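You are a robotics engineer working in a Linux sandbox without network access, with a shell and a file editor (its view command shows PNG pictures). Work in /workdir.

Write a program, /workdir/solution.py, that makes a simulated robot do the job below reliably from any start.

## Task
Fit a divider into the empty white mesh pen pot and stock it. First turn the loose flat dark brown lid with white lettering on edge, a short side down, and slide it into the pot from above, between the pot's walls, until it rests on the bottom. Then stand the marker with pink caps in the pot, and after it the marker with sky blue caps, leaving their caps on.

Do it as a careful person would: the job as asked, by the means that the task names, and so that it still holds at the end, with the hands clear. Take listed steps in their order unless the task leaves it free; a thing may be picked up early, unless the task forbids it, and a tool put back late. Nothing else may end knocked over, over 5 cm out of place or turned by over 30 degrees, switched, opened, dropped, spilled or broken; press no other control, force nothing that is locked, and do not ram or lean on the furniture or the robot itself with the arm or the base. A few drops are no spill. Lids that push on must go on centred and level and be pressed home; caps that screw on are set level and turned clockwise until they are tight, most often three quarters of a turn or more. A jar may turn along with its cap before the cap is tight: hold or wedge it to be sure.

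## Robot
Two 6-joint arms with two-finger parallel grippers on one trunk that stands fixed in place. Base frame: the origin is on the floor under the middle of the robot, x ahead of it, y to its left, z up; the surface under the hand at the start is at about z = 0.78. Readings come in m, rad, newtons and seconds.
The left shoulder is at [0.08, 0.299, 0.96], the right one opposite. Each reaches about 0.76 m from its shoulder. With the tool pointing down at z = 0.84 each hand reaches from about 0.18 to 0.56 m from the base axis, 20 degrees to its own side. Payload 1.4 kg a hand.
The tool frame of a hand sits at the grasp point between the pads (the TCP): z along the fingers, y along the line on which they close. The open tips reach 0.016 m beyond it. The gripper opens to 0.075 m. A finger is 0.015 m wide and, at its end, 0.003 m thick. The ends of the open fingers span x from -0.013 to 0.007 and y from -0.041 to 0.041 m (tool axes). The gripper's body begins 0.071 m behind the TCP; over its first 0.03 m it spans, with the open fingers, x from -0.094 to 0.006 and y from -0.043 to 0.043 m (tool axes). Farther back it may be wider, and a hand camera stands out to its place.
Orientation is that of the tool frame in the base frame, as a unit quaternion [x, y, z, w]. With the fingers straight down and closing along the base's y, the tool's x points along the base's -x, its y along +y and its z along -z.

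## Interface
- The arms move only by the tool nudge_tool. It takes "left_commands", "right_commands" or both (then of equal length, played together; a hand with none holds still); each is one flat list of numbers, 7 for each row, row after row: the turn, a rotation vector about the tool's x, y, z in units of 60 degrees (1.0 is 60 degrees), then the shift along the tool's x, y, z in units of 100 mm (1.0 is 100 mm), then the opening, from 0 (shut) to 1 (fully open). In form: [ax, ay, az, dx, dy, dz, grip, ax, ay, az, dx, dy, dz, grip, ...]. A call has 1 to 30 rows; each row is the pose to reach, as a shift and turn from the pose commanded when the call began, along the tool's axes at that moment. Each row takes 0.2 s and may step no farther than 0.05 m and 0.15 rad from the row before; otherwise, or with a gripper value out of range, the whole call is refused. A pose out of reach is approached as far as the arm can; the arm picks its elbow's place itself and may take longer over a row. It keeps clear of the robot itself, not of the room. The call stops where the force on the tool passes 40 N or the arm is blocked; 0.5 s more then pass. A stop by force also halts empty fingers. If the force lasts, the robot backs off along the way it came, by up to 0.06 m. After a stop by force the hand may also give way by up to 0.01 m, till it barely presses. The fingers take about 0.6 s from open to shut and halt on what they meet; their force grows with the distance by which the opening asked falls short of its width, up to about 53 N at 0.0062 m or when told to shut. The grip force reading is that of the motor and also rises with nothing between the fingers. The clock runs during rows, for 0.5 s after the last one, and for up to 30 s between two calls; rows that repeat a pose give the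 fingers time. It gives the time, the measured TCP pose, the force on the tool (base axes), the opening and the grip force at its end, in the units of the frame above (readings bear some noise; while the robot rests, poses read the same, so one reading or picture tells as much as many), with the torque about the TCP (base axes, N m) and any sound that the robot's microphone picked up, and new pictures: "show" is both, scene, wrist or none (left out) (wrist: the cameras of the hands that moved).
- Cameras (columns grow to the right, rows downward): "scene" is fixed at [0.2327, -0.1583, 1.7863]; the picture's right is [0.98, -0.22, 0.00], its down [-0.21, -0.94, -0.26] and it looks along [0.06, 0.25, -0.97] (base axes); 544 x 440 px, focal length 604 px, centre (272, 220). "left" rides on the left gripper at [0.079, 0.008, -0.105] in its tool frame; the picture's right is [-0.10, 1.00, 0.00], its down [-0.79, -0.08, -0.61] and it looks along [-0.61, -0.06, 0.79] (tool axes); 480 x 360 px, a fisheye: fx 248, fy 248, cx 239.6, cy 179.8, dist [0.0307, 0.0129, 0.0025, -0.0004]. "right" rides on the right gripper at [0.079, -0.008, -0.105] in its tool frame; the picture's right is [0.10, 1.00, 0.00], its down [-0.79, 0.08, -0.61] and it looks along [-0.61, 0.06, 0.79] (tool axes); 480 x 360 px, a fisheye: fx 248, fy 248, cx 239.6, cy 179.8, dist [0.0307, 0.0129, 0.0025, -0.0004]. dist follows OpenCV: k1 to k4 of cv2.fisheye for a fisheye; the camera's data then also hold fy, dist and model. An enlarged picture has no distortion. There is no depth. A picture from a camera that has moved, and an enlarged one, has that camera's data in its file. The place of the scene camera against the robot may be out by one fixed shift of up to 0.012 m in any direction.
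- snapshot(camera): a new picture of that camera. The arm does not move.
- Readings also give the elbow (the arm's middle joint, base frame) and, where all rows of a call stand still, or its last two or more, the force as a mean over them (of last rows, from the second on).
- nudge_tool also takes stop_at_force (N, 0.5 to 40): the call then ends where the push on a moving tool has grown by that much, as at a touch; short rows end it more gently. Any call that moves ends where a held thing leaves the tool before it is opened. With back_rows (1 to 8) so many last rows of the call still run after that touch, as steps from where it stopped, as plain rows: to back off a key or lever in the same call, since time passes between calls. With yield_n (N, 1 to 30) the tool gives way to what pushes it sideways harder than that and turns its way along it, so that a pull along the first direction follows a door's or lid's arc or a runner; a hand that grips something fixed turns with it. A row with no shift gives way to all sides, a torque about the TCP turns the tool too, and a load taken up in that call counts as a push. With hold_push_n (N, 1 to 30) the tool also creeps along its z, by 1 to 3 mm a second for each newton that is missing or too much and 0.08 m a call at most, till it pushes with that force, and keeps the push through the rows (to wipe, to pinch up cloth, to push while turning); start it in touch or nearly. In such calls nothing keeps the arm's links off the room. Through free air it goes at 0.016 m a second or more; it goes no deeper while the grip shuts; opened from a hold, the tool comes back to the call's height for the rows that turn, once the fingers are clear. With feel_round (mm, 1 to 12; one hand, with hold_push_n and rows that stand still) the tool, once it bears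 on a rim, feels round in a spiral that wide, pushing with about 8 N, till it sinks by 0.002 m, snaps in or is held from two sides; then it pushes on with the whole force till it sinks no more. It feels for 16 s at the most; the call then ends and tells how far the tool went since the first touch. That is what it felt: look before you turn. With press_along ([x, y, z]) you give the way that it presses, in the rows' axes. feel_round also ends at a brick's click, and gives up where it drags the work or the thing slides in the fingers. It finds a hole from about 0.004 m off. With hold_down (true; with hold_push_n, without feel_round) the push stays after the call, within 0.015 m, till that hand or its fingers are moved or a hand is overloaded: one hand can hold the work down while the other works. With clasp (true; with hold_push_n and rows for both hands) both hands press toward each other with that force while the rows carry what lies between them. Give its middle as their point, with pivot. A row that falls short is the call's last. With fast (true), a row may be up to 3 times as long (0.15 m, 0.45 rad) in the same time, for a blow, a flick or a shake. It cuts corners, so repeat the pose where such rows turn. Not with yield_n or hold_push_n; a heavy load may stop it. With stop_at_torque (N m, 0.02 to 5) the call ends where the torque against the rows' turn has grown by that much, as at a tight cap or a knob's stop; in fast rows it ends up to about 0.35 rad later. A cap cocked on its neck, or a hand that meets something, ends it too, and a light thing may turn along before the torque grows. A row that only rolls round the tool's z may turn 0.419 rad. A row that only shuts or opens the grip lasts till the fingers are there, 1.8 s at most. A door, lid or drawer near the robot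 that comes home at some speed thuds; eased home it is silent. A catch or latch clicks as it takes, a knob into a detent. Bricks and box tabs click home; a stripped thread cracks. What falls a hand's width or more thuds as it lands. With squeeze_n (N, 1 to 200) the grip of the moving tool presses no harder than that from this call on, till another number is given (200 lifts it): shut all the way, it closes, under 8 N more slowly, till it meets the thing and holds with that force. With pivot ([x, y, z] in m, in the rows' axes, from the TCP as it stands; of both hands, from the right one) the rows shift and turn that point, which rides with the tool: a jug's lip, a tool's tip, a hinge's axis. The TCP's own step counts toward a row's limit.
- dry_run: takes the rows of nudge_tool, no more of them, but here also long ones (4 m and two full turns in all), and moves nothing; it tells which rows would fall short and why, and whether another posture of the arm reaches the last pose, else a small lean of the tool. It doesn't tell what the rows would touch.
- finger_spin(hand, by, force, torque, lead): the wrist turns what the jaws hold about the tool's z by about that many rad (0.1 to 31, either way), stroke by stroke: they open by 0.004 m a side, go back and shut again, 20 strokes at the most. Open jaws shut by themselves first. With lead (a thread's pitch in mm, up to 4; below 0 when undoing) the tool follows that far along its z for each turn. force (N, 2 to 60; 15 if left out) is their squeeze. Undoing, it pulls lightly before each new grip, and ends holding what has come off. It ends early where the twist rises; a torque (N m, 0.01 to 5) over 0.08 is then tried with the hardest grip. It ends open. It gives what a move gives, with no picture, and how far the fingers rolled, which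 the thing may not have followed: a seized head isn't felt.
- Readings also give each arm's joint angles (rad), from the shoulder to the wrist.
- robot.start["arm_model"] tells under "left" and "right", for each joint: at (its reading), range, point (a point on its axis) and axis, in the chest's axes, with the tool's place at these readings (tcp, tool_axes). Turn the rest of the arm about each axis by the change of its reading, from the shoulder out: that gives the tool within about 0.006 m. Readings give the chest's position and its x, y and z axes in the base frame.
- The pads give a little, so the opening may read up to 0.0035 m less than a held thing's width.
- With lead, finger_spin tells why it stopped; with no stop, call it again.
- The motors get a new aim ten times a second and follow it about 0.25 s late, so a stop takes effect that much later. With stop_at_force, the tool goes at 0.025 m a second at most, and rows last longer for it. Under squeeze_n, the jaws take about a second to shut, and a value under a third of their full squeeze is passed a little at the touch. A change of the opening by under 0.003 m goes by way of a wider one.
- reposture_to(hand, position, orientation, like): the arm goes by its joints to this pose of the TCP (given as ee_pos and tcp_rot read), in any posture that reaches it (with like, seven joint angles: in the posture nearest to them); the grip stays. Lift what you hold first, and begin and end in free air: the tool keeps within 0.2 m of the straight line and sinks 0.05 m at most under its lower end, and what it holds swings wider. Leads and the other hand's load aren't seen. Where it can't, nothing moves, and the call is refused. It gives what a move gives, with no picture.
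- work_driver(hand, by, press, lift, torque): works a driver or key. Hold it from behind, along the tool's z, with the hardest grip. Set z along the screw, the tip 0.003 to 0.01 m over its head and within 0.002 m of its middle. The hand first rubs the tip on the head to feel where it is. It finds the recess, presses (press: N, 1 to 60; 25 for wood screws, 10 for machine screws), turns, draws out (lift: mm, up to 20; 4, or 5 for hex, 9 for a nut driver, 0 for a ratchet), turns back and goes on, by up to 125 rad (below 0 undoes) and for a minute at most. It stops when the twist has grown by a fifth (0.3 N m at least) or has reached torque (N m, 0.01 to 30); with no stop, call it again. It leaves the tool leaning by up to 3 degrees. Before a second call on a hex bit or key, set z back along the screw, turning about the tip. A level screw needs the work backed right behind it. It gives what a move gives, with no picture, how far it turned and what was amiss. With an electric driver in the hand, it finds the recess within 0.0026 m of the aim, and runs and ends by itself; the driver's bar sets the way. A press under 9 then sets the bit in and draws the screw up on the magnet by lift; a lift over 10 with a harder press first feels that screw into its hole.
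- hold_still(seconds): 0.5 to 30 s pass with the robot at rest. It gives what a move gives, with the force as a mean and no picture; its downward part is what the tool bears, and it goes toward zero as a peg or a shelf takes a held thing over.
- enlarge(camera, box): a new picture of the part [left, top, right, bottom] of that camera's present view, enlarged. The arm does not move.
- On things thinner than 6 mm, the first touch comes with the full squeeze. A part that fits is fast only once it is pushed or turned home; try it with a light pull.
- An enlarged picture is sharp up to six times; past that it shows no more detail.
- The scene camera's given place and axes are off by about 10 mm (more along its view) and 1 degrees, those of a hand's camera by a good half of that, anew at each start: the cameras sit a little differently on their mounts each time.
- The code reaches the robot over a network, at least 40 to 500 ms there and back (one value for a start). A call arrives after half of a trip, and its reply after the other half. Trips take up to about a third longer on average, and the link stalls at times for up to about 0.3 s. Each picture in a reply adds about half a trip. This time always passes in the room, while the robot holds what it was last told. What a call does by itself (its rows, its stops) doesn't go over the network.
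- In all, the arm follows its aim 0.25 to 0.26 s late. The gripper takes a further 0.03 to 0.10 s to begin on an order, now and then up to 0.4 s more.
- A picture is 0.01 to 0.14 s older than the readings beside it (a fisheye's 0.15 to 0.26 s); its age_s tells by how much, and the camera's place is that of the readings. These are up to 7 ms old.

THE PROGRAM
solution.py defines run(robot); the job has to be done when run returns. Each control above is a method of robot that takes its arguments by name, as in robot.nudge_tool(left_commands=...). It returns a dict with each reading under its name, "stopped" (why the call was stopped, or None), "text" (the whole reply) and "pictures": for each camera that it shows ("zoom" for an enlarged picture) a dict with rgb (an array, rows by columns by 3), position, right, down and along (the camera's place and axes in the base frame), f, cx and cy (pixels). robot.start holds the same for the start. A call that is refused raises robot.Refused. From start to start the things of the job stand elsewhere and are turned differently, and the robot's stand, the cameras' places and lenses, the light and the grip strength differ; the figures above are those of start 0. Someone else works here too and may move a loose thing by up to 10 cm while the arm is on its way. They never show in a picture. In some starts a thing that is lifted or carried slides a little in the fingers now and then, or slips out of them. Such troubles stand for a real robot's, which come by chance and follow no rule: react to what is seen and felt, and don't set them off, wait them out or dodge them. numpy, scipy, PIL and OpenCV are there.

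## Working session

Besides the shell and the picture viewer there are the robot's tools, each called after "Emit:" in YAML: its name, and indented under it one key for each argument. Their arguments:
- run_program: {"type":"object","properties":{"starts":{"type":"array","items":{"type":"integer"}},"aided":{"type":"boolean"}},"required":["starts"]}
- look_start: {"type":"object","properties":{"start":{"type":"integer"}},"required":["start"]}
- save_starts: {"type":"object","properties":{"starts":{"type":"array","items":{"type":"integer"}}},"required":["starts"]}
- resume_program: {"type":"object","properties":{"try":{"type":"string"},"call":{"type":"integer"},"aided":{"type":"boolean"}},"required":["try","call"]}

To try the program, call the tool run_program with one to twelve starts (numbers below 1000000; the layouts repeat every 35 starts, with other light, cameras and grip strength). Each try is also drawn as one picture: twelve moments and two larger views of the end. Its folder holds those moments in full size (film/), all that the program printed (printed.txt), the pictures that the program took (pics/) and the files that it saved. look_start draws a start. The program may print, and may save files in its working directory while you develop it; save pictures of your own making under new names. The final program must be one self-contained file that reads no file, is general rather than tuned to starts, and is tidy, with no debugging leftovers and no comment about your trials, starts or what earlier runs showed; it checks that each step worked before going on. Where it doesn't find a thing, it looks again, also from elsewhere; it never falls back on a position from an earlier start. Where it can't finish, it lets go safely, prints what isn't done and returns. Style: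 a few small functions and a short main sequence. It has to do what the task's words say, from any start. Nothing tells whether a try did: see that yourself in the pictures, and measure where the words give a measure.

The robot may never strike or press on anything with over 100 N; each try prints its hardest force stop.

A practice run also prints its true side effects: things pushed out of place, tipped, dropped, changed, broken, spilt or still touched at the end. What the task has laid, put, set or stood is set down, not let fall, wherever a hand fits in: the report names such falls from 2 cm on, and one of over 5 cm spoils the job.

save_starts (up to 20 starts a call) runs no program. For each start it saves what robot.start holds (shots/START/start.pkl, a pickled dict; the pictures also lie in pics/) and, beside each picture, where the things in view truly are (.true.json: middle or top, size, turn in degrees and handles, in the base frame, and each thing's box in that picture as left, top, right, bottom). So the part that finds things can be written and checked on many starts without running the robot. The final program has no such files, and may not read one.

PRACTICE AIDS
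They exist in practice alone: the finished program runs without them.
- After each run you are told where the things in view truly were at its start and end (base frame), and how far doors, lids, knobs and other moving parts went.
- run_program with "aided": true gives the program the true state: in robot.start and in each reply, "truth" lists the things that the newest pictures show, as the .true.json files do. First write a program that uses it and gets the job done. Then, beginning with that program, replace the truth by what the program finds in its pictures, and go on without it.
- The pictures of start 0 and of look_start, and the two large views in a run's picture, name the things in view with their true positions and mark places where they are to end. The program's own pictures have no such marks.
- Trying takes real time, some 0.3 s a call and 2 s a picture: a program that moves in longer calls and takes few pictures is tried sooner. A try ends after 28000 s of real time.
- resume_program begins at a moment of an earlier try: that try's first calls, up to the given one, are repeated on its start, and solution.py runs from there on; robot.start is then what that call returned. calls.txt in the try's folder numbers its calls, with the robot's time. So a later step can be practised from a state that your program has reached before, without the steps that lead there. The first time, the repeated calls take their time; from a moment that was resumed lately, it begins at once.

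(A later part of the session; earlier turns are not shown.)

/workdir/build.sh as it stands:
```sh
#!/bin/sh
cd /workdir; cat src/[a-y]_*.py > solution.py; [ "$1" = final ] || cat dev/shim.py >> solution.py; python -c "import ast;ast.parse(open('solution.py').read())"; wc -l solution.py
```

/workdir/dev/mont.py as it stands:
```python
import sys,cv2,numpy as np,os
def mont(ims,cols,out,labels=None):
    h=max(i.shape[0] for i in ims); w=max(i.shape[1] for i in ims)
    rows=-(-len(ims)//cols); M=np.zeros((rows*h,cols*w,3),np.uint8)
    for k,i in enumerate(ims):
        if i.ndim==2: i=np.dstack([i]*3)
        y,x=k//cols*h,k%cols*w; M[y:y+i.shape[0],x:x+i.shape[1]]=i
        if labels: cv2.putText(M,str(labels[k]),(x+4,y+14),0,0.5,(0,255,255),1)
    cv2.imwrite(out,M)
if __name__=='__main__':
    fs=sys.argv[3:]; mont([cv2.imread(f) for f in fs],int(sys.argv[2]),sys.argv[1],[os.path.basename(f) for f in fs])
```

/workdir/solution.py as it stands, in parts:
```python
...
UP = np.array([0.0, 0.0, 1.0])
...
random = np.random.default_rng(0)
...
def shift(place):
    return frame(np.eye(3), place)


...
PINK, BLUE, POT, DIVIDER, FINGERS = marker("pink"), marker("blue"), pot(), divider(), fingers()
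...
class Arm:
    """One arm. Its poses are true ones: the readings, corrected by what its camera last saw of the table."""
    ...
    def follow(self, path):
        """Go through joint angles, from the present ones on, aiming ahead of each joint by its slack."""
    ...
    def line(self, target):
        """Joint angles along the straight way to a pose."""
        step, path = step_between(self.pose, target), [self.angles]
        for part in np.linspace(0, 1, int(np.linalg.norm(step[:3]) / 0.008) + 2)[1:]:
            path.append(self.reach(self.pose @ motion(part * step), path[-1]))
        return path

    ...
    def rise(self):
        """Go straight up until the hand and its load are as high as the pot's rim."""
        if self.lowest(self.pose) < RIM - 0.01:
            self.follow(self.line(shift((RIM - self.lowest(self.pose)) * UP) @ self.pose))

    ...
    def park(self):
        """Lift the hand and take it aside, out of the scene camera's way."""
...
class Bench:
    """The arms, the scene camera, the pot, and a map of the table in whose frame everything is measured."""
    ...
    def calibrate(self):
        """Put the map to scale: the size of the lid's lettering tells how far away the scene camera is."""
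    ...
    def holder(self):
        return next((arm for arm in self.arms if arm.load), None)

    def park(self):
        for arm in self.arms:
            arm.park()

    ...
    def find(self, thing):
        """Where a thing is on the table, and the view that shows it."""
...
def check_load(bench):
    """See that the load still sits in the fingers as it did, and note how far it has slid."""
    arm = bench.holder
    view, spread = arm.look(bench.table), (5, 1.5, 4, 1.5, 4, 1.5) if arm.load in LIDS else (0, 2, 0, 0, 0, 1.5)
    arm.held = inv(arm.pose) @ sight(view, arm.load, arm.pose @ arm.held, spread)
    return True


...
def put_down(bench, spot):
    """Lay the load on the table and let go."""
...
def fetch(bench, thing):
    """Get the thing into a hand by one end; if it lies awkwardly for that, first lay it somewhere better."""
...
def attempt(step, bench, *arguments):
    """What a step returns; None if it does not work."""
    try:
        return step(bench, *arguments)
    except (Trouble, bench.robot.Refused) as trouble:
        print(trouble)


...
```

View /tmp/m.png

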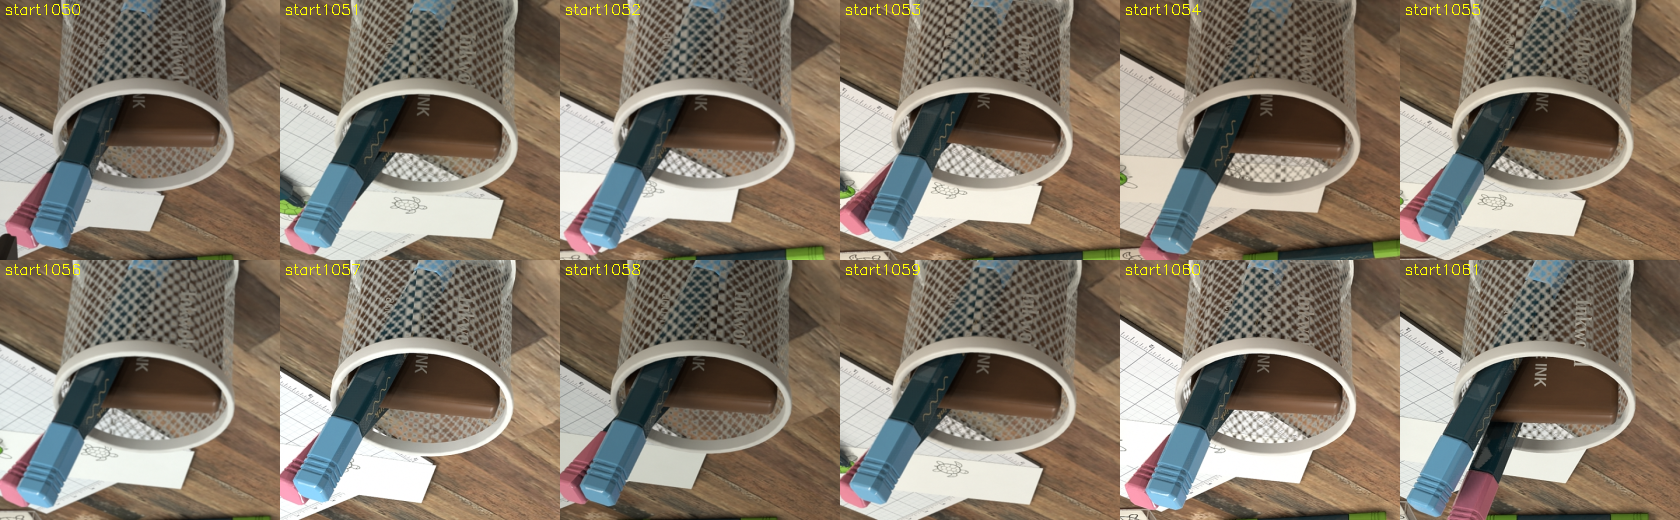

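Emit:
run_program:
  starts: [1062,1063,1064,1065,1066,1067,1068,1069,1070,1071,1072,1073]

```text
start 1062: the program ran to its end; ended at 626 s after 207 calls; force stops 0; side effects: none; picture: runs/030_start1062/film.png
truly, at the start (base frame, m): brown ink pad lid middle [0.4, -0.15, 0.786], turned -90.0 degrees; pen pot top [0.42, -0.004, 0.784], turned -136.0 degrees; pink marker middle [0.37, 0.165, 0.787], turned 0.0 degrees; sky blue marker middle [0.46, 0.185, 0.787], turned 0.0 degrees; pink brush tip cap middle [0.37, 0.212, 0.787], turned 0.0 degrees; sky blue brush tip cap middle [0.46, 0.232, 0.787], turned 0.0 degrees; pink fine tip cap middle [0.37, 0.088, 0.787], turned 180.0 degrees; sky blue fine tip cap middle [0.46, 0.108, 0.787], turned 180.0 degrees; pen pot middle [0.42, -0.004, 0.829], turned -136.0 degrees; dotted embossing plate middle [0.575, -0.525, 0.783], turned -88.0 degrees; green card strip middle [0.59, -0.36, 0.78]; dark green fine tip cap middle [0.609, 0.272, 0.787], turned 54.0 degrees; dark green marker middle [0.671, 0.228, 0.787], turned -126.0 degrees; white card panel middle [0.598, -0.245, 0.78]; turtle card strip middle [0.642, 0.075, 0.784]; light green fine tip cap middle [0.692, 0.253, 0.787], turned 61.0 degrees
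truly, at the end (base frame, m): brown ink pad lid middle [0.418, -0.005, 0.831], turned -145.0 degrees; pen pot top [0.42, -0.003, 0.784], turned -138.0 degrees; pink marker middle [0.441, -0.018, 0.871], turned -130.0 degrees; sky blue marker middle [0.416, -0.03, 0.876], turned -138.0 degrees; stamp scrubber middle [0.575, 0.49, 0.786], turned -88.0 degrees; dotted embossing plate middle [0.575, -0.525, 0.783], turned -88.0 degrees; green card strip middle [0.59, -0.36, 0.78]; sky blue brush tip cap middle [0.426, -0.04, 0.92], turned -138.0 degrees
truly, parts that move: spray button slides from 0 (shut) to 6 (open) mm: -0 at the start, -0 to -0 on the way, -0 at the end; square punch ram slides from 0 (shut) to 8 (open) mm: -0 at the start, -0 to -0 on the way, -0 at the end
done

start 1063: the program ran to its end; ended at 673 s after 220 calls; force stops 0; side effects: none; picture: runs/030_start1063/film.png
truly, at the start (base frame, m): brown ink pad lid middle [0.35, -0.15, 0.786], turned -90.0 degrees; pen pot top [0.371, -0.015, 0.784], turned 22.0 degrees; pink marker middle [0.32, 0.165, 0.787], turned 0.0 degrees; sky blue marker middle [0.41, 0.185, 0.787], turned 0.0 degrees; pen pot middle [0.371, -0.015, 0.829], turned 22.0 degrees; pink brush tip cap middle [0.32, 0.212, 0.787], turned 0.0 degrees; pink fine tip cap middle [0.32, 0.088, 0.787], turned 180.0 degrees; sky blue brush tip cap middle [0.41, 0.232, 0.787], turned 0.0 degrees; sky blue fine tip cap middle [0.41, 0.108, 0.787], turned 180.0 degrees; white card panel middle [0.548, -0.245, 0.78]; light green marker middle [0.576, -0.046, 0.79], turned 157.0 degrees; dark green fine tip cap middle [0.559, 0.272, 0.787], turned 54.0 degrees; green card strip middle [0.54, -0.36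, 0.78]; grid paper pad middle [0.596, 0.042, 0.782], turned -92.0 degrees; turtle card strip middle [0.592, 0.075, 0.784]; dark green marker middle [0.622, 0.228, 0.787], turned -126.0 degrees
truly, at the end (base frame, m): brown ink pad lid middle [0.375, -0.018, 0.831], turned -142.0 degrees; pen pot top [0.375, -0.018, 0.784], turned 23.0 degrees; pink marker middle [0.396, -0.034, 0.872], turned -142.0 degrees; sky blue marker middle [0.372, -0.046, 0.876], turned -135.0 degrees; dotted embossing plate middle [0.525, -0.525, 0.783], turned -88.0 degrees; green card strip middle [0.54, -0.36, 0.78]; dark green fine tip cap middle [0.559, 0.272, 0.787], turned 54.0 degrees; sky blue brush tip cap middle [0.382, -0.055, 0.921], turned -135.0 degrees; pink brush tip cap middle [0.401, -0.054, 0.914], turned -142.0 degrees; white card panel middle [0.548, -0.245, 0.78]
truly, parts that move: spray button slides from 0 (shut) to 6 (open) mm: -0 at the start, -0 to -0 on the way, -0 at the end; square punch ram slides from 0 (shut) to 8 (open) mm: -0 at the start, -0 to -0 on the way, -0 at the end
done

start 1064: the program ran to its end; ended at 555 s after 218 calls; force stops 0; side effects: none; picture: runs/030_start1064/film.png
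truly, at the start (base frame, m): brown ink pad lid middle [0.45, -0.2, 0.786], turned -90.0 degrees; pen pot top [0.514, -0.062, 0.784], turned -153.0 degrees; pink marker middle [0.42, 0.115, 0.787], turned 0.0 degrees; sky blue marker middle [0.51, 0.135, 0.787], turned 0.0 degrees; pink brush tip cap middle [0.42, 0.162, 0.787], turned 0.0 degrees; pink fine tip cap middle [0.42, 0.038, 0.787], turned 180.0 degrees; sky blue brush tip cap middle [0.51, 0.182, 0.787], turned 0.0 degrees; sky blue fine tip cap middle [0.51, 0.058, 0.787], turned 180.0 degrees; pen pot middle [0.514, -0.062, 0.829], turned -153.0 degrees; dotted embossing plate middle [0.625, -0.575, 0.783], turned -88.0 degrees; dark green fine tip cap middle [0.659, 0.222, 0.787], turned 54.0 degrees; green card strip middle [0.64, -0.41, 0.78]
truly, at the end (base frame, m): brown ink pad lid middle [0.516, -0.064, 0.831], turned -149.0 degrees; pen pot top [0.518, -0.063, 0.784], turned -154.0 degrees; pink marker middle [0.54, -0.079, 0.873], turned -143.0 degrees; sky blue marker middle [0.515, -0.09, 0.876], turned -130.0 degrees; pencil middle [0.4, 0.6, 0.784], turned -90.0 degrees; pencil middle [0.45, 0.6, 0.784], turned -90.0 degrees; sky blue brush tip cap middle [0.526, -0.101, 0.92], turned -130.0 degrees; stamp scrubber middle [0.625, 0.44, 0.786], turned -88.0 degrees; green card strip middle [0.64, -0.41, 0.78]
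truly, parts that move: spray button slides from 0 (shut) to 6 (open) mm: -0 at the start, -0 to -0 on the way, -0 at the end; square punch ram slides from 0 (shut) to 8 (open) mm: -0 at the start, -0 to -0 on the way, -0 at the end; square punch lever turns from 0 (shut) to 20 (open) degrees: -0 at the start, -0 to -0 on the way, -0 at the end
done

start 1065: the program ran to its end; ended at 794 s after 279 calls; force stops 0; side effects: none; picture: runs/030_start1065/film.png
truly, at the start (base frame, m): brown ink pad lid middle [0.35, -0.1, 0.786], turned -90.0 degrees; pen pot top [0.37, 0.044, 0.784], turned -55.0 degrees; pink marker middle [0.32, 0.215, 0.787], turned 0.0 degrees; sky blue marker middle [0.41, 0.235, 0.787], turned 0.0 degrees; pink brush tip cap middle [0.32, 0.262, 0.787], turned 0.0 degrees; sky blue brush tip cap middle [0.41, 0.282, 0.787], turned 0.0 degrees; pink fine tip cap middle [0.32, 0.138, 0.787], turned 180.0 degrees; sky blue fine tip cap middle [0.41, 0.158, 0.787], turned 180.0 degrees; dotted embossing plate middle [0.525, -0.475, 0.783], turned -88.0 degrees; pen pot middle [0.37, 0.044, 0.829], turned -55.0 degrees; green card strip middle [0.54, -0.31, 0.78]; dark green fine tip cap middle [0.559, 0.322, 0.787], turned 54.0 degrees; white card panel middle [0.548, -0.195, 0.78]; dark green marker middle [0.622, 0.278, 0.787], turned -126.0 degrees; turtle card strip middle [0.592, 0.125, 0.784]; small white card middle [0.66, -0.465, 0.78]
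truly, at the end (base frame, m): brown ink pad lid middle [0.37, 0.042, 0.831], turned -134.0 degrees; pen pot top [0.372, 0.043, 0.784], turned -56.0 degrees; pink marker middle [0.397, 0.031, 0.874], turned -129.0 degrees; sky blue marker middle [0.375, 0.016, 0.876], turned -128.0 degrees; dotted embossing plate middle [0.525, -0.475, 0.783], turned -88.0 degrees; green card strip middle [0.54, -0.31, 0.78]; dark green fine tip cap middle [0.559, 0.322, 0.787], turned 54.0 degrees; sky blue brush tip cap middle [0.387, 0.009, 0.921], turned -128.0 degrees; pink brush tip cap middle [0.406, 0.015, 0.916], turned -129.0 degrees
truly, parts that move: spray button slides from 0 (shut) to 6 (open) mm: -0 at the start, -0 to -0 on the way, -0 at the end; square punch lever turns from 0 (shut) to 20 (open) degrees: -0 at the start, -0 to -0 on the way, -0 at the end; square punch ram slides from 0 (shut) to 8 (open) mm: -0 at the start, -0 to -0 on the way, -0 at the end
the lid slipped out of the fingers
the lid is not to be seen in the pot
the lid slipped out of the fingers
the lid is not to be seen in the pot
done

start 1066: the program ran to its end; ended at 608 s after 224 calls; force stops 0; side effects: none; picture: runs/030_start1066/film.png
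truly, at the start (base frame, m): brown ink pad lid middle [0.4, -0.15, 0.786], turned -90.0 degrees; pen pot top [0.448, 0.018, 0.784], turned 127.0 degrees; pink marker middle [0.37, 0.165, 0.787], turned 0.0 degrees; sky blue marker middle [0.46, 0.185, 0.787], turned 0.0 degrees; pink brush tip cap middle [0.37, 0.212, 0.787], turned 0.0 degrees; pink fine tip cap middle [0.37, 0.088, 0.787], turned 180.0 degrees; sky blue brush tip cap middle [0.46, 0.232, 0.787], turned 0.0 degrees; sky blue fine tip cap middle [0.46, 0.108, 0.787], turned 180.0 degrees; pen pot middle [0.448, 0.018, 0.829], turned 127.0 degrees; dark green fine tip cap middle [0.609, 0.272, 0.787], turned 54.0 degrees; dotted embossing plate middle [0.575, -0.525, 0.783], turned -88.0 degrees; green card strip middle [0.59, -0.36, 0.78]; dark green marker middle [0.672, 0.228, 0.787], turned -126.0 degrees; turtle card strip middle [0.642, 0.075, 0.784]; grid paper pad middle [0.646, 0.042, 0.782], turned -92.0 degrees; light green fine tip cap middle [0.692, 0.253, 0.787], turned 61.0 degrees
truly, at the end (base frame, m): brown ink pad lid middle [0.448, 0.015, 0.831], turned -146.0 degrees; pen pot top [0.45, 0.016, 0.784], turned 127.0 degrees; pink marker middle [0.472, 0.002, 0.873], turned -134.0 degrees; sky blue marker middle [0.447, -0.011, 0.875], turned -135.0 degrees; pencil middle [0.35, 0.65, 0.784], turned -90.0 degrees; pencil middle [0.4, 0.65, 0.784], turned -90.0 degrees; stamp scrubber middle [0.575, 0.49, 0.786], turned -88.0 degrees; stamp cleaner spray middle [0.58, 0.625, 0.83], turned -90.0 degrees; green card strip middle [0.59, -0.36, 0.78]; dotted embossing plate middle [0.575, -0.525, 0.783], turned -88.0 degrees; sky blue brush tip cap middle [0.458, -0.021, 0.919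], turned -135.0 degrees
truly, parts that move: spray button slides from 0 (shut) to 6 (open) mm: -0 at the start, -0 to -0 on the way, -0 at the end; square punch ram slides from 0 (shut) to 8 (open) mm: -0 at the start, -0 to -0 on the way, -0 at the end
done

start 1067: the program ran to its end; ended at 612 s after 213 calls; force stops 0; side effects: none; picture: runs/030_start1067/film.png
truly, at the start (base frame, m): brown ink pad lid middle [0.35, -0.2, 0.786], turned -90.0 degrees; pen pot top [0.375, -0.045, 0.784], turned 116.0 degrees; pink marker middle [0.32, 0.115, 0.787], turned 0.0 degrees; sky blue marker middle [0.41, 0.135, 0.787], turned 0.0 degrees; pink brush tip cap middle [0.32, 0.162, 0.787], turned 0.0 degrees; pink fine tip cap middle [0.32, 0.038, 0.787], turned 180.0 degrees; pen pot middle [0.375, -0.045, 0.829], turned 116.0 degrees; sky blue brush tip cap middle [0.41, 0.182, 0.787], turned 0.0 degrees; sky blue fine tip cap middle [0.41, 0.058, 0.787], turned 180.0 degrees; dark green fine tip cap middle [0.559, 0.222, 0.787], turned 54.0 degrees; light green marker middle [0.576, -0.096, 0.79], turned 157.0 degrees; turtle card strip middle [0.592, 0.025, 0.784]; dark green marker middle [0.621, 0.178, 0.787], turned -126.0 degrees; white card panel middle [0.548, -0.295, 0.78]; grid paper pad middle [0.596, -0.008, 0.782], turned -92.0 degrees; light green fine tip cap middle [0.642, 0.203, 0.787], turned 61.0 degrees
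truly, at the end (base frame, m): brown ink pad lid middle [0.377, -0.048, 0.831], turned -143.0 degrees; pen pot top [0.378, -0.047, 0.784], turned 114.0 degrees; pink marker middle [0.4, -0.062, 0.871], turned -143.0 degrees; sky blue marker middle [0.376, -0.075, 0.876], turned -138.0 degrees; pencil middle [0.3, 0.6, 0.784], turned -90.0 degrees; pencil middle [0.35, 0.6, 0.784], turned -90.0 degrees; stamp scrubber middle [0.525, 0.44, 0.786], turned -88.0 degrees; green card strip middle [0.54, -0.41, 0.78]; stamp cleaner spray middle [0.53, 0.575, 0.83], turned -90.0 degrees; dotted embossing plate middle [0.525, -0.575, 0.783], turned -88.0 degrees; sky blue brush tip cap middle [0.387, -0.084, 0.92], turned -138.0 degrees; pink brush tip cap middle [0.407, -0.083, 0.913], turned -143.0 degrees; white card panel middle [0.548, -0.295, 0.78]
truly, parts that move: spray button slides from 0 (shut) to 6 (open) mm: -0 at the start, -0 to -0 on the way, -0 at the end
done

start 1068: the program ran to its end; ended at 604 s after 204 calls; force stops 0; side effects: none; picture: runs/030_start1068/film.png
truly, at the start (base frame, m): brown ink pad lid middle [0.45, -0.2, 0.786], turned -90.0 degrees; pen pot top [0.493, -0.062, 0.784], turned -48.0 degrees; pink marker middle [0.42, 0.115, 0.787], turned 0.0 degrees; sky blue marker middle [0.51, 0.135, 0.787], turned 0.0 degrees; pink brush tip cap middle [0.42, 0.162, 0.787], turned 0.0 degrees; pink fine tip cap middle [0.42, 0.038, 0.787], turned 180.0 degrees; sky blue brush tip cap middle [0.51, 0.182, 0.787], turned 0.0 degrees; sky blue fine tip cap middle [0.51, 0.058, 0.787], turned 180.0 degrees; pen pot middle [0.493, -0.062, 0.829], turned -48.0 degrees; dark green fine tip cap middle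 [0.659, 0.222, 0.787], turned 54.0 degrees
truly, at the end (base frame, m): brown ink pad lid middle [0.493, -0.065, 0.831], turned -157.0 degrees; pen pot top [0.495, -0.065, 0.784], turned -48.0 degrees; pink marker middle [0.512, -0.082, 0.871], turned -122.0 degrees; sky blue marker middle [0.485, -0.091, 0.876], turned -137.0 degrees; pencil middle [0.4, 0.6, 0.784], turned -90.0 degrees; pencil middle [0.45, 0.6, 0.784], turned -90.0 degrees; sky blue brush tip cap middle [0.493, -0.104, 0.92], turned -137.0 degrees; pink brush tip cap middle [0.515, -0.104, 0.912], turned -122.0 degrees; green card strip middle [0.64, -0.41, 0.78]; stamp cleaner spray middle [0.63, 0.575, 0.83], turned -90.0 degrees; stamp scrubber middle [0.625, 0.44, 0.786], turned -88.0 degrees
truly, parts that move: spray button slides from 0 (shut) to 6 (open) mm: -0 at the start, -0 to -0 on the way, -0 at the end; square punch ram slides from 0 (shut) to 8 (open) mm: -0 at the start, -0 to -0 on the way, -0 at the end
done

start 1069: the program ran to its end; ended at 553 s after 218 calls; force stops 0; side effects: none; picture: runs/030_start1069/film.png
truly, at the start (base frame, m): brown ink pad lid middle [0.4, -0.1, 0.786], turned -90.0 degrees; pen pot top [0.443, 0.038, 0.784], turned 101.0 degrees; pink marker middle [0.37, 0.215, 0.787], turned 0.0 degrees; sky blue marker middle [0.46, 0.235, 0.787], turned 0.0 degrees; pink brush tip cap middle [0.37, 0.262, 0.787], turned 0.0 degrees; sky blue brush tip cap middle [0.46, 0.282, 0.787], turned 0.0 degrees; pink fine tip cap middle [0.37, 0.138, 0.787], turned 180.0 degrees; sky blue fine tip cap middle [0.46, 0.158, 0.787], turned 180.0 degrees; pen pot middle [0.443, 0.038, 0.829], turned 101.0 degrees; dark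 green fine tip cap middle [0.609, 0.322, 0.787], turned 54.0 degrees; dotted embossing plate middle [0.575, -0.475, 0.783], turned -88.0 degrees; green card strip middle [0.59, -0.31, 0.78]; dark green marker middle [0.672, 0.278, 0.787], turned -126.0 degrees; turtle card strip middle [0.642, 0.125, 0.784]; stamp scrubber middle [0.575, 0.54, 0.786], turned -88.0 degrees; light green fine tip cap middle [0.692, 0.303, 0.787], turned 61.0 degrees
truly, at the end (base frame, m): brown ink pad lid middle [0.443, 0.035, 0.831], turned -139.0 degrees; pen pot top [0.444, 0.037, 0.784], turned 102.0 degrees; pink marker middle [0.468, 0.023, 0.873], turned -128.0 degrees; sky blue marker middle [0.444, 0.009, 0.876], turned -130.0 degrees; pencil middle [0.35, 0.7, 0.784], turned -90.0 degrees; pencil middle [0.4, 0.7, 0.784], turned -90.0 degrees; dotted embossing plate middle [0.575, -0.475, 0.783], turned -88.0 degrees; stamp scrubber middle [0.575, 0.54, 0.786], turned -88.0 degrees; green card strip middle [0.59, -0.31, 0.78]; dark green fine tip cap middle [0.609, 0.322, 0.787], turned 54.0 degrees
truly, parts that move: spray button slides from 0 (shut) to 6 (open) mm: -0 at the start, -0 to -0 on the way, -0 at the end; square punch ram slides from 0 (shut) to 8 (open) mm: -0 at the start, -0 to -0 on the way, -0 at the end
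done

start 1070: the program ran to its end; ended at 709 s after 278 calls; force stops 0; side effects: none; picture: runs/030_start1070/film.png
truly, at the start (base frame, m): brown ink pad lid middle [0.45, -0.2, 0.786], turned -90.0 degrees; pen pot top [0.508, -0.046, 0.784], turned -59.0 degrees; pink marker middle [0.42, 0.115, 0.787], turned 0.0 degrees; sky blue marker middle [0.51, 0.135, 0.787], turned 0.0 degrees; pink brush tip cap middle [0.42, 0.162, 0.787], turned 0.0 degrees; pink fine tip cap middle [0.42, 0.038, 0.787], turned 180.0 degrees; sky blue brush tip cap middle [0.51, 0.182, 0.787], turned 0.0 degrees; sky blue fine tip cap middle [0.51, 0.058, 0.787], turned 180.0 degrees; pen pot middle [0.508, -0.046, 0.829], turned -59.0 degrees; dark green fine tip cap middle [0.659, 0.222, 0.787], turned 54.0 degrees; dotted embossing plate middle [0.625, -0.575, 0.783], turned -88.0 degrees; green card strip middle [0.64, -0.41, 0.78]
truly, at the end (base frame, m): brown ink pad lid middle [0.51, -0.046, 0.831], turned 28.0 degrees; pen pot top [0.507, -0.048, 0.784], turned -56.0 degrees; pink marker middle [0.533, -0.038, 0.878], turned -130.0 degrees; sky blue marker middle [0.512, -0.074, 0.873], turned -137.0 degrees; stamp scrubber middle [0.625, 0.44, 0.786], turned -88.0 degrees; green card strip middle [0.64, -0.41, 0.78]; sky blue brush tip cap middle [0.525, -0.086, 0.916], turned -137.0 degrees; dotted embossing plate middle [0.625, -0.575, 0.783], turned -88.0 degrees
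truly, parts that move: spray button slides from 0 (shut) to 6 (open) mm: -0 at the start, -0 to -0 on the way, -0 at the end; square punch ram slides from 0 (shut) to 8 (open) mm: -0 at the start, -0 to -0 on the way, -0 at the end; square punch lever turns from 0 (shut) to 20 (open) degrees: -0 at the start, -0 to -0 on the way, -0 at the end
the lid slipped out of the fingers
the lid is not to be seen in the pot
the lid was not found
done

start 1071: the program ran to its end; ended at 635 s after 212 calls; force stops 0; side effects: none; picture: runs/030_start1071/film.png
truly, at the start (base frame, m): brown ink pad lid middle [0.35, -0.15, 0.786], turned -90.0 degrees; pen pot top [0.405, 0.015, 0.784], turned 166.0 degrees; pink marker middle [0.32, 0.165, 0.787], turned 0.0 degrees; sky blue marker middle [0.41, 0.185, 0.787], turned 0.0 degrees; pink fine tip cap middle [0.32, 0.088, 0.787], turned 180.0 degrees; pink brush tip cap middle [0.32, 0.212, 0.787], turned 0.0 degrees; sky blue fine tip cap middle [0.41, 0.108, 0.787], turned 180.0 degrees; pen pot middle [0.405, 0.015, 0.829], turned 166.0 degrees; sky blue brush tip cap middle [0.41, 0.232, 0.787], turned 0.0 degrees; dark green fine tip cap middle [0.559, 0.272, 0.787], turned 54.0 degrees; turtle card strip middle [0.592, 0.075, 0.784]; grid paper pad middle [0.596, 0.042, 0.782], turned -92.0 degrees; dark green marker middle [0.622, 0.228, 0.787], turned -126.0 degrees; light green marker middle [0.576, -0.046, 0.79], turned 157.0 degrees; light green fine tip cap middle [0.642, 0.253, 0.787], turned 61.0 degrees; dark green brush tip cap middle [0.66, 0.201, 0.787], turned -126.0 degrees
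truly, at the end (base frame, m): brown ink pad lid middle [0.404, 0.012, 0.831], turned -142.0 degrees; pen pot top [0.406, 0.014, 0.784], turned 166.0 degrees; pink marker middle [0.429, -0.002, 0.875], turned -127.0 degrees; sky blue marker middle [0.403, -0.013, 0.876], turned -133.0 degrees; dotted embossing plate middle [0.525, -0.525, 0.783], turned -88.0 degrees; stamp scrubber middle [0.525, 0.49, 0.786], turned -88.0 degrees; green card strip middle [0.54, -0.36, 0.78]; dark green fine tip cap middle [0.559, 0.272, 0.787], turned 54.0 degrees; white card panel middle [0.548, -0.245, 0.78]
truly, parts that move: spray button slides from 0 (shut) to 6 (open) mm: -0 at the start, -0 to -0 on the way, -0 at the end; square punch lever turns from 0 (shut) to 20 (open) degrees: -0 at the start, -0 to -0 on the way, -0 at the end
done

start 1072: the program ran to its end; ended at 582 s after 222 calls; force stops 0; side effects: none; picture: runs/030_start1072/film.png
truly, at the start (base frame, m): brown ink pad lid middle [0.35, -0.15, 0.786], turned -90.0 degrees; pen pot top [0.402, -0.016, 0.784], turned -55.0 degrees; pink marker middle [0.32, 0.165, 0.787], turned 0.0 degrees; sky blue marker middle [0.41, 0.185, 0.787], turned 0.0 degrees; pink fine tip cap middle [0.32, 0.088, 0.787], turned 180.0 degrees; pink brush tip cap middle [0.32, 0.212, 0.787], turned 0.0 degrees; sky blue fine tip cap middle [0.41, 0.108, 0.787], turned 180.0 degrees; sky blue brush tip cap middle [0.41, 0.232, 0.787], turned 0.0 degrees; pen pot middle [0.402, -0.016, 0.829], turned -55.0 degrees; dotted embossing plate middle [0.525, -0.525, 0.783], turned -88.0 degrees; green card strip middle [0.54, -0.36, 0.78]; dark green fine tip cap middle [0.559, 0.272, 0.787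], turned 54.0 degrees; turtle card strip middle [0.592, 0.075, 0.784]; grid paper pad middle [0.596, 0.042, 0.782], turned -92.0 degrees; dark green marker middle [0.621, 0.228, 0.787], turned -126.0 degrees; light green marker middle [0.576, -0.046, 0.79], turned 157.0 degrees
truly, at the end (base frame, m): brown ink pad lid middle [0.401, -0.018, 0.831], turned -137.0 degrees; pen pot top [0.403, -0.016, 0.784], turned -55.0 degrees; pink marker middle [0.426, -0.03, 0.872], turned -135.0 degrees; sky blue marker middle [0.403, -0.044, 0.876], turned -135.0 degrees; stamp scrubber middle [0.525, 0.49, 0.786], turned -88.0 degrees; dotted embossing plate middle [0.525, -0.525, 0.783], turned -88.0 degrees; green card strip middle [0.54, -0.36, 0.78]; dark green fine tip cap middle [0.559, 0.272, 0.787], turned 54.0 degrees; white card panel middle [0.548, -0.245, 0.78]; sky blue brush tip cap middle [0.415, -0.052, 0.921], turned -135.0 degrees; pink brush tip cap middle [0.434, -0.049, 0.914], turned -135.0 degrees
truly, parts that move: spray button slides from 0 (shut) to 6 (open) mm: -0 at the start, -0 to -0 on the way, -0 at the end; square punch ram slides from 0 (shut) to 8 (open) mm: -0 at the start, -0 to -0 on the way, -0 at the end
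done

start 1073: the program ran to its end; ended at 580 s after 201 calls; force stops 0; side effects: none; picture: runs/030_start1073/film.png
truly, at the start (base frame, m): brown ink pad lid middle [0.4, -0.15, 0.786], turned -90.0 degrees; pen pot top [0.427, -0.011, 0.784], turned -76.0 degrees; pink marker middle [0.37, 0.165, 0.787], turned 0.0 degrees; sky blue marker middle [0.46, 0.185, 0.787], turned 0.0 degrees; pink brush tip cap middle [0.37, 0.212, 0.787], turned 0.0 degrees; pink fine tip cap middle [0.37, 0.088, 0.787], turned 180.0 degrees; sky blue brush tip cap middle [0.46, 0.232, 0.787], turned 0.0 degrees; sky blue fine tip cap middle [0.46, 0.108, 0.787], turned 180.0 degrees; pen pot middle [0.427, -0.011, 0.829], turned -76.0 degrees; dark green fine tip cap middle [0.609, 0.272, 0.787], turned 54.0 degrees; dotted embossing plate middle [0.575, -0.525, 0.783], turned -88.0 degrees; green card strip middle [0.59, -0.36, 0.78]; dark green marker middle [0.671, 0.228, 0.787], turned -126.0 degrees; turtle card strip middle [0.642, 0.075, 0.784]; grid paper pad middle [0.646, 0.042, 0.782], turned -92.0 degrees; light green fine tip cap middle [0.692, 0.253, 0.787], turned 61.0 degrees
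truly, at the end (base frame, m): brown ink pad lid middle [0.427, -0.014, 0.831], turned -140.0 degrees; pen pot top [0.429, -0.013, 0.784], turned -77.0 degrees; pink marker middle [0.452, -0.026, 0.873], turned -127.0 degrees; sky blue marker middle [0.429, -0.04, 0.876], turned -133.0 degrees; stamp scrubber middle [0.575, 0.49, 0.786], turned -88.0 degrees; dotted embossing plate middle [0.575, -0.525, 0.783], turned -88.0 degrees; green card strip middle [0.59, -0.36, 0.78]; dark green fine tip cap middle [0.609, 0.272, 0.787], turned 54.0 degrees
truly, parts that move: spray button slides from 0 (shut) to 6 (open) mm: -0 at the start, -0 to -0 on the way, -0 at the end; square punch ram slides from 0 (shut) to 8 (open) mm: -0 at the start, -0 to -0 on the way, -0 at the end
done
```

```bash
cd /workdir; for s in 1065 1070; do echo "--- $s"; sed 's/ \+/ /g; s/\[ /[/g' runs/030_start$s/dbg.txt | grep -B4 -A1 '!!' | grep -v LAG | cut -c1-140; grep "fit lid" runs/030_start$s/dbg.txt | grep -v "0\.[0-3]./" | sed 's/ \+/ /g; s/moved.*at//' | awk '{print $3,$4,$5,$6,$7}' | sed -n '3p;9,13p' | tr '\n' ';'; done; cat dev/grasps.py
```

```text
--- 1065
 move right t=61.4 calls 1 left [-0.2 -0.6 3.5] [-0. -0.1 -0.1] F [-3.5, -2.9, 4.0]
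 look #50 call 29 right True [77, 76, 76, 79, 77] corr [0.1 -1.7 0.2] [0.1 0.1 0.2] tcp [356.9 -129.3 799.5] gap 0.0751
 fit lid #50 0.89/0.89 moved [0.1 0.1 0. 0. 0. 0. ] at [357.5 -85.1 785.7]
 !! 31 stopped in row 14 (right hand): the held thing left the tool; the commanded pose is now the measured one
== TROUBLE in pick_up the lid slipped out of the fingers
--
 move right t=161.5 calls 1 left [-1.4 -1.1 3.3] [0.3 -0.1 0.3] F [-1.4, -2.7, 6.6]
 look #111 call 63 right True [74, 72, 73, 72, 73] corr [-0.2 -0.4 0.5] [0.3 0.1 0.1] tcp [354.6 -142.1 799.6] gap 0.0747
 fit lid #111 0.89/0.89 moved [0.1 -0. 0. 0. 0. -0.2] at [355.6 -98.7 785.7]
 !! 65 stopped in row 9 (right hand): the held thing left the tool; the commanded pose is now the measured one
== TROUBLE in pick_up the lid slipped out of the fingers
#22 0.92/0.92 [357.2 -85.3 785.7];#79 0.92/0.92 [355.5 -98.9 785.7];#82 0.92/0.92 [355.5 -98.9 785.7];#90 0.81/0.81 [355.6 -98.7 785.7];#95 0.86/0.86 [355.6 -98.7 785.7];#104 0.87/0.87 [355.6 -98.6 785.7];--- 1070
 fit lid #50 0.90/0.90 moved [0.1 -0. 0. 0. 0. 0. ] at [431.5 -207.9 785.7]
 look #57 call 32 right True [113] corr [0.8 0.8 -0.3] [-0. -0.5 0. ] tcp [432. -248. 887.8] gap 0.0675
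 fit lid #57 0.90/0.90 moved [-0.5 0.1 0.8 -0.1 -0.5 -0.1] at [432.1 -206.6 874.4]
== put_in call 32
 !! 34 heard: thud
 !! 34 stopped in row 19 (right hand): the held thing left the tool; the commanded pose is now the measured one
== TROUBLE in put_in the lid slipped out of the fingers
#23 0.91/0.91 [ 431.6 -207.9;#57 0.90/0.90 [ 432.1 -206.6;#130 0.67/0.67 [399.2 -92.5 785.7];#138 0.49/0.49 [398.6 -90.9 785.7];#143 0.51/0.51 [398.9 -91.2 785.7];#168 0.64/0.64 [398.4 -92.3 785.7];exec(open('/workdir/dev/lib.py').read())
rows=[]
for run in sorted(sum([glob.glob(f'runs/{a}*_start*') for a in sys.argv[1:]],[])):
    try: L=pickle.load(open(f'{run}/log.pkl','rb'))
    except Exception: continue
    for i,(t,r) in enumerate(L):
        if t=='look': lk=r
        if t=='fit': ft=r
        if t=='nudge_tool' and 'squeeze_n' in r['args'] and ft['thing']=='lid':
            h=lk['hand']; true=shift((lk['true']-lk['read'])[:3,3])@tpose(r,h)@frame(lk['read'][:3,:3].T@lk['true'][:3,:3],0)
            tip=carry(inv(ft['pose'])@true,[0,0,TIP])*1000; rel=inv(ft['pose'])@true
            nx=[x for t2,x in L[i+1:i+12] if t2=='nudge_tool'][:3]
            f=lambda x:[y['tilt'] for y in x.get('truth',[]) if 'pad lid' in y['name']]
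            z0=[y['centre'][2] for y in nx[0].get('truth',[]) if 'pad lid' in y['name']]
            rows.append((47-abs(tip[0]),f"{run[5:]:12s} in {47-abs(tip[0]):4.1f} y {tip[1]:4.1f} z {tip[2]+5.7:4.1f} roll {np.degrees(rel[2,1]):4.1f} yaw {np.degrees(rel[0,1]):4.1f} gap {r[h+'_finger_gap']*1000:.1f}>{nx[0][h+'_finger_gap']*1000:.1f} F {r[h+'_grip_force']:.0f} tilt {f(nx[0])} dz {z0 and round((z0[0]-.786-(nx[0][h+'_ee_pos'][2]-r[h+'_ee_pos'][2]))*1000)} {'SLIP' if any(x['stopped'] for x in nx) else ''}"))
for r in sorted(rows): print(r[1])
```

```bash
cd /workdir; cat > dev/slips.py <<'E'
exec(open('/workdir/dev/lib.py').read())
rows=[]
for run in sorted(glob.glob('runs/0*_start*')):
    if run[5:8] in ('025','027','028'): continue
    try: L=pickle.load(open(f'{run}/log.pkl','rb'))
    except Exception: continue
    N=[r for t,r in L if t=='nudge_tool']; cur=None
    for r in N:
        a=r['args']; h='left' if 'left_commands' in a else 'right'; g=a[h+'_commands'][-1]
        if cur is None and g==0 and r[h+'_finger_gap']>0.008:
            cur=dict(run=run[5:],h=h,kind='lid' if r[h+'_finger_gap']>0.05 else 'mk',sq=a.get('squeeze_n'),F=r[h+'_grip_force'],gap=r[h+'_finger_gap'],t=r['time'],z=r[h+'_ee_pos'][2],slip=None,moving=0); tl=r['time']; continue
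        if cur and h==cur['h']:
            cur['moving']+=len(a[h+'_commands'])/7*.2
            if r['stopped'] and 'left the tool' in r['text']: cur['slip']=(round(r['time']-cur['t'],1),round((r[h+'_ee_pos'][2]-cur['z'])*100)); rows.append(cur); cur=None
            elif g>0: rows.append(cur); cur=None
import collections
C=collections.Counter((r['kind'],r['sq'],r['slip'] is not None) for r in rows); print(sorted(C.items(),key=str))
for r in rows:
    if r['slip']: print(r['run'],r['kind'],r['sq'],r['F'],r['gap'],r['slip'])
a=np.array([(r['F'],r['gap']*1000) for r in rows if r['kind']=='lid' and not r['slip'] and r['sq']==30]); print(a.mean(0),a.std(0),a.min(0),a.max(0))
E
python dev/slips.py
```

```text
[(('lid', 30, False), 76), (('lid', 30, True), 10), (('mk', 30, False), 149), (('mk', 30, True), 1)]
011_start6 lid 30 27.1 0.0678 (6.2, 7)
011_start8 mk 30 30.0 0.0131 (189.0, 19)
011_start9 lid 30 27.0 0.0674 (2.7, 2)
011_start9 lid 30 29.0 0.0674 (6.4, 7)
013_start13 lid 30 29.5 0.0675 (4.5, 9)
024_start30 lid 30 30.6 0.0676 (76.6, 29)
024_start47 lid 30 26.8 0.0676 (3.3, 8)
029_start1050 lid 30 26.4 0.0676 (2.5, 5)
030_start1065 lid 30 30.2 0.0675 (3.4, 9)
030_start1065 lid 30 29.0 0.0677 (2.5, 5)
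030_start1070 lid 30 26.8 0.0675 (17.5, 21)
[28.5 67.6] [1.5 0.2] [26.  67.1] [31.5 68.1]
```

```bash
cd /workdir; cat > dev/hook_lifts.py <<'E'

# ---- practice only: lift the lid again and again, with two squeezes by turns
_sg = Arm.set_grip; _SQ = [30]
def _wgrip(s, gap, **k):
    if k: k['squeeze_n'] = _SQ[0]
    _sg(s, gap, **k)
Arm.set_grip = _wgrip
def _cycle(bench):
    fetch(bench, LID); arm = bench.holder
    arm.follow(arm.line(shift(0.06 * UP) @ arm.pose)); check_load(bench)
    put_down(bench, arm.source); arm.rise(); return True
def _run(robot):
    bench = Bench(robot); bench.calibrate(); bench.pot, _ = bench.find(POT); first = np.random.default_rng().integers(2); out = []
    for k in range(10):
        _SQ[0] = (30, 200)[(k + first) % 2]
        out.append(f"{_SQ[0]}{'+' if attempt(_cycle, bench) else '-'}")
        if bench.holder: attempt(put_down, bench, bench.holder.source)
    bench.park(); print(*out)
E
./build.sh; cat dev/hook_lifts.py >> solution.py
```

```text
927 solution.py
```

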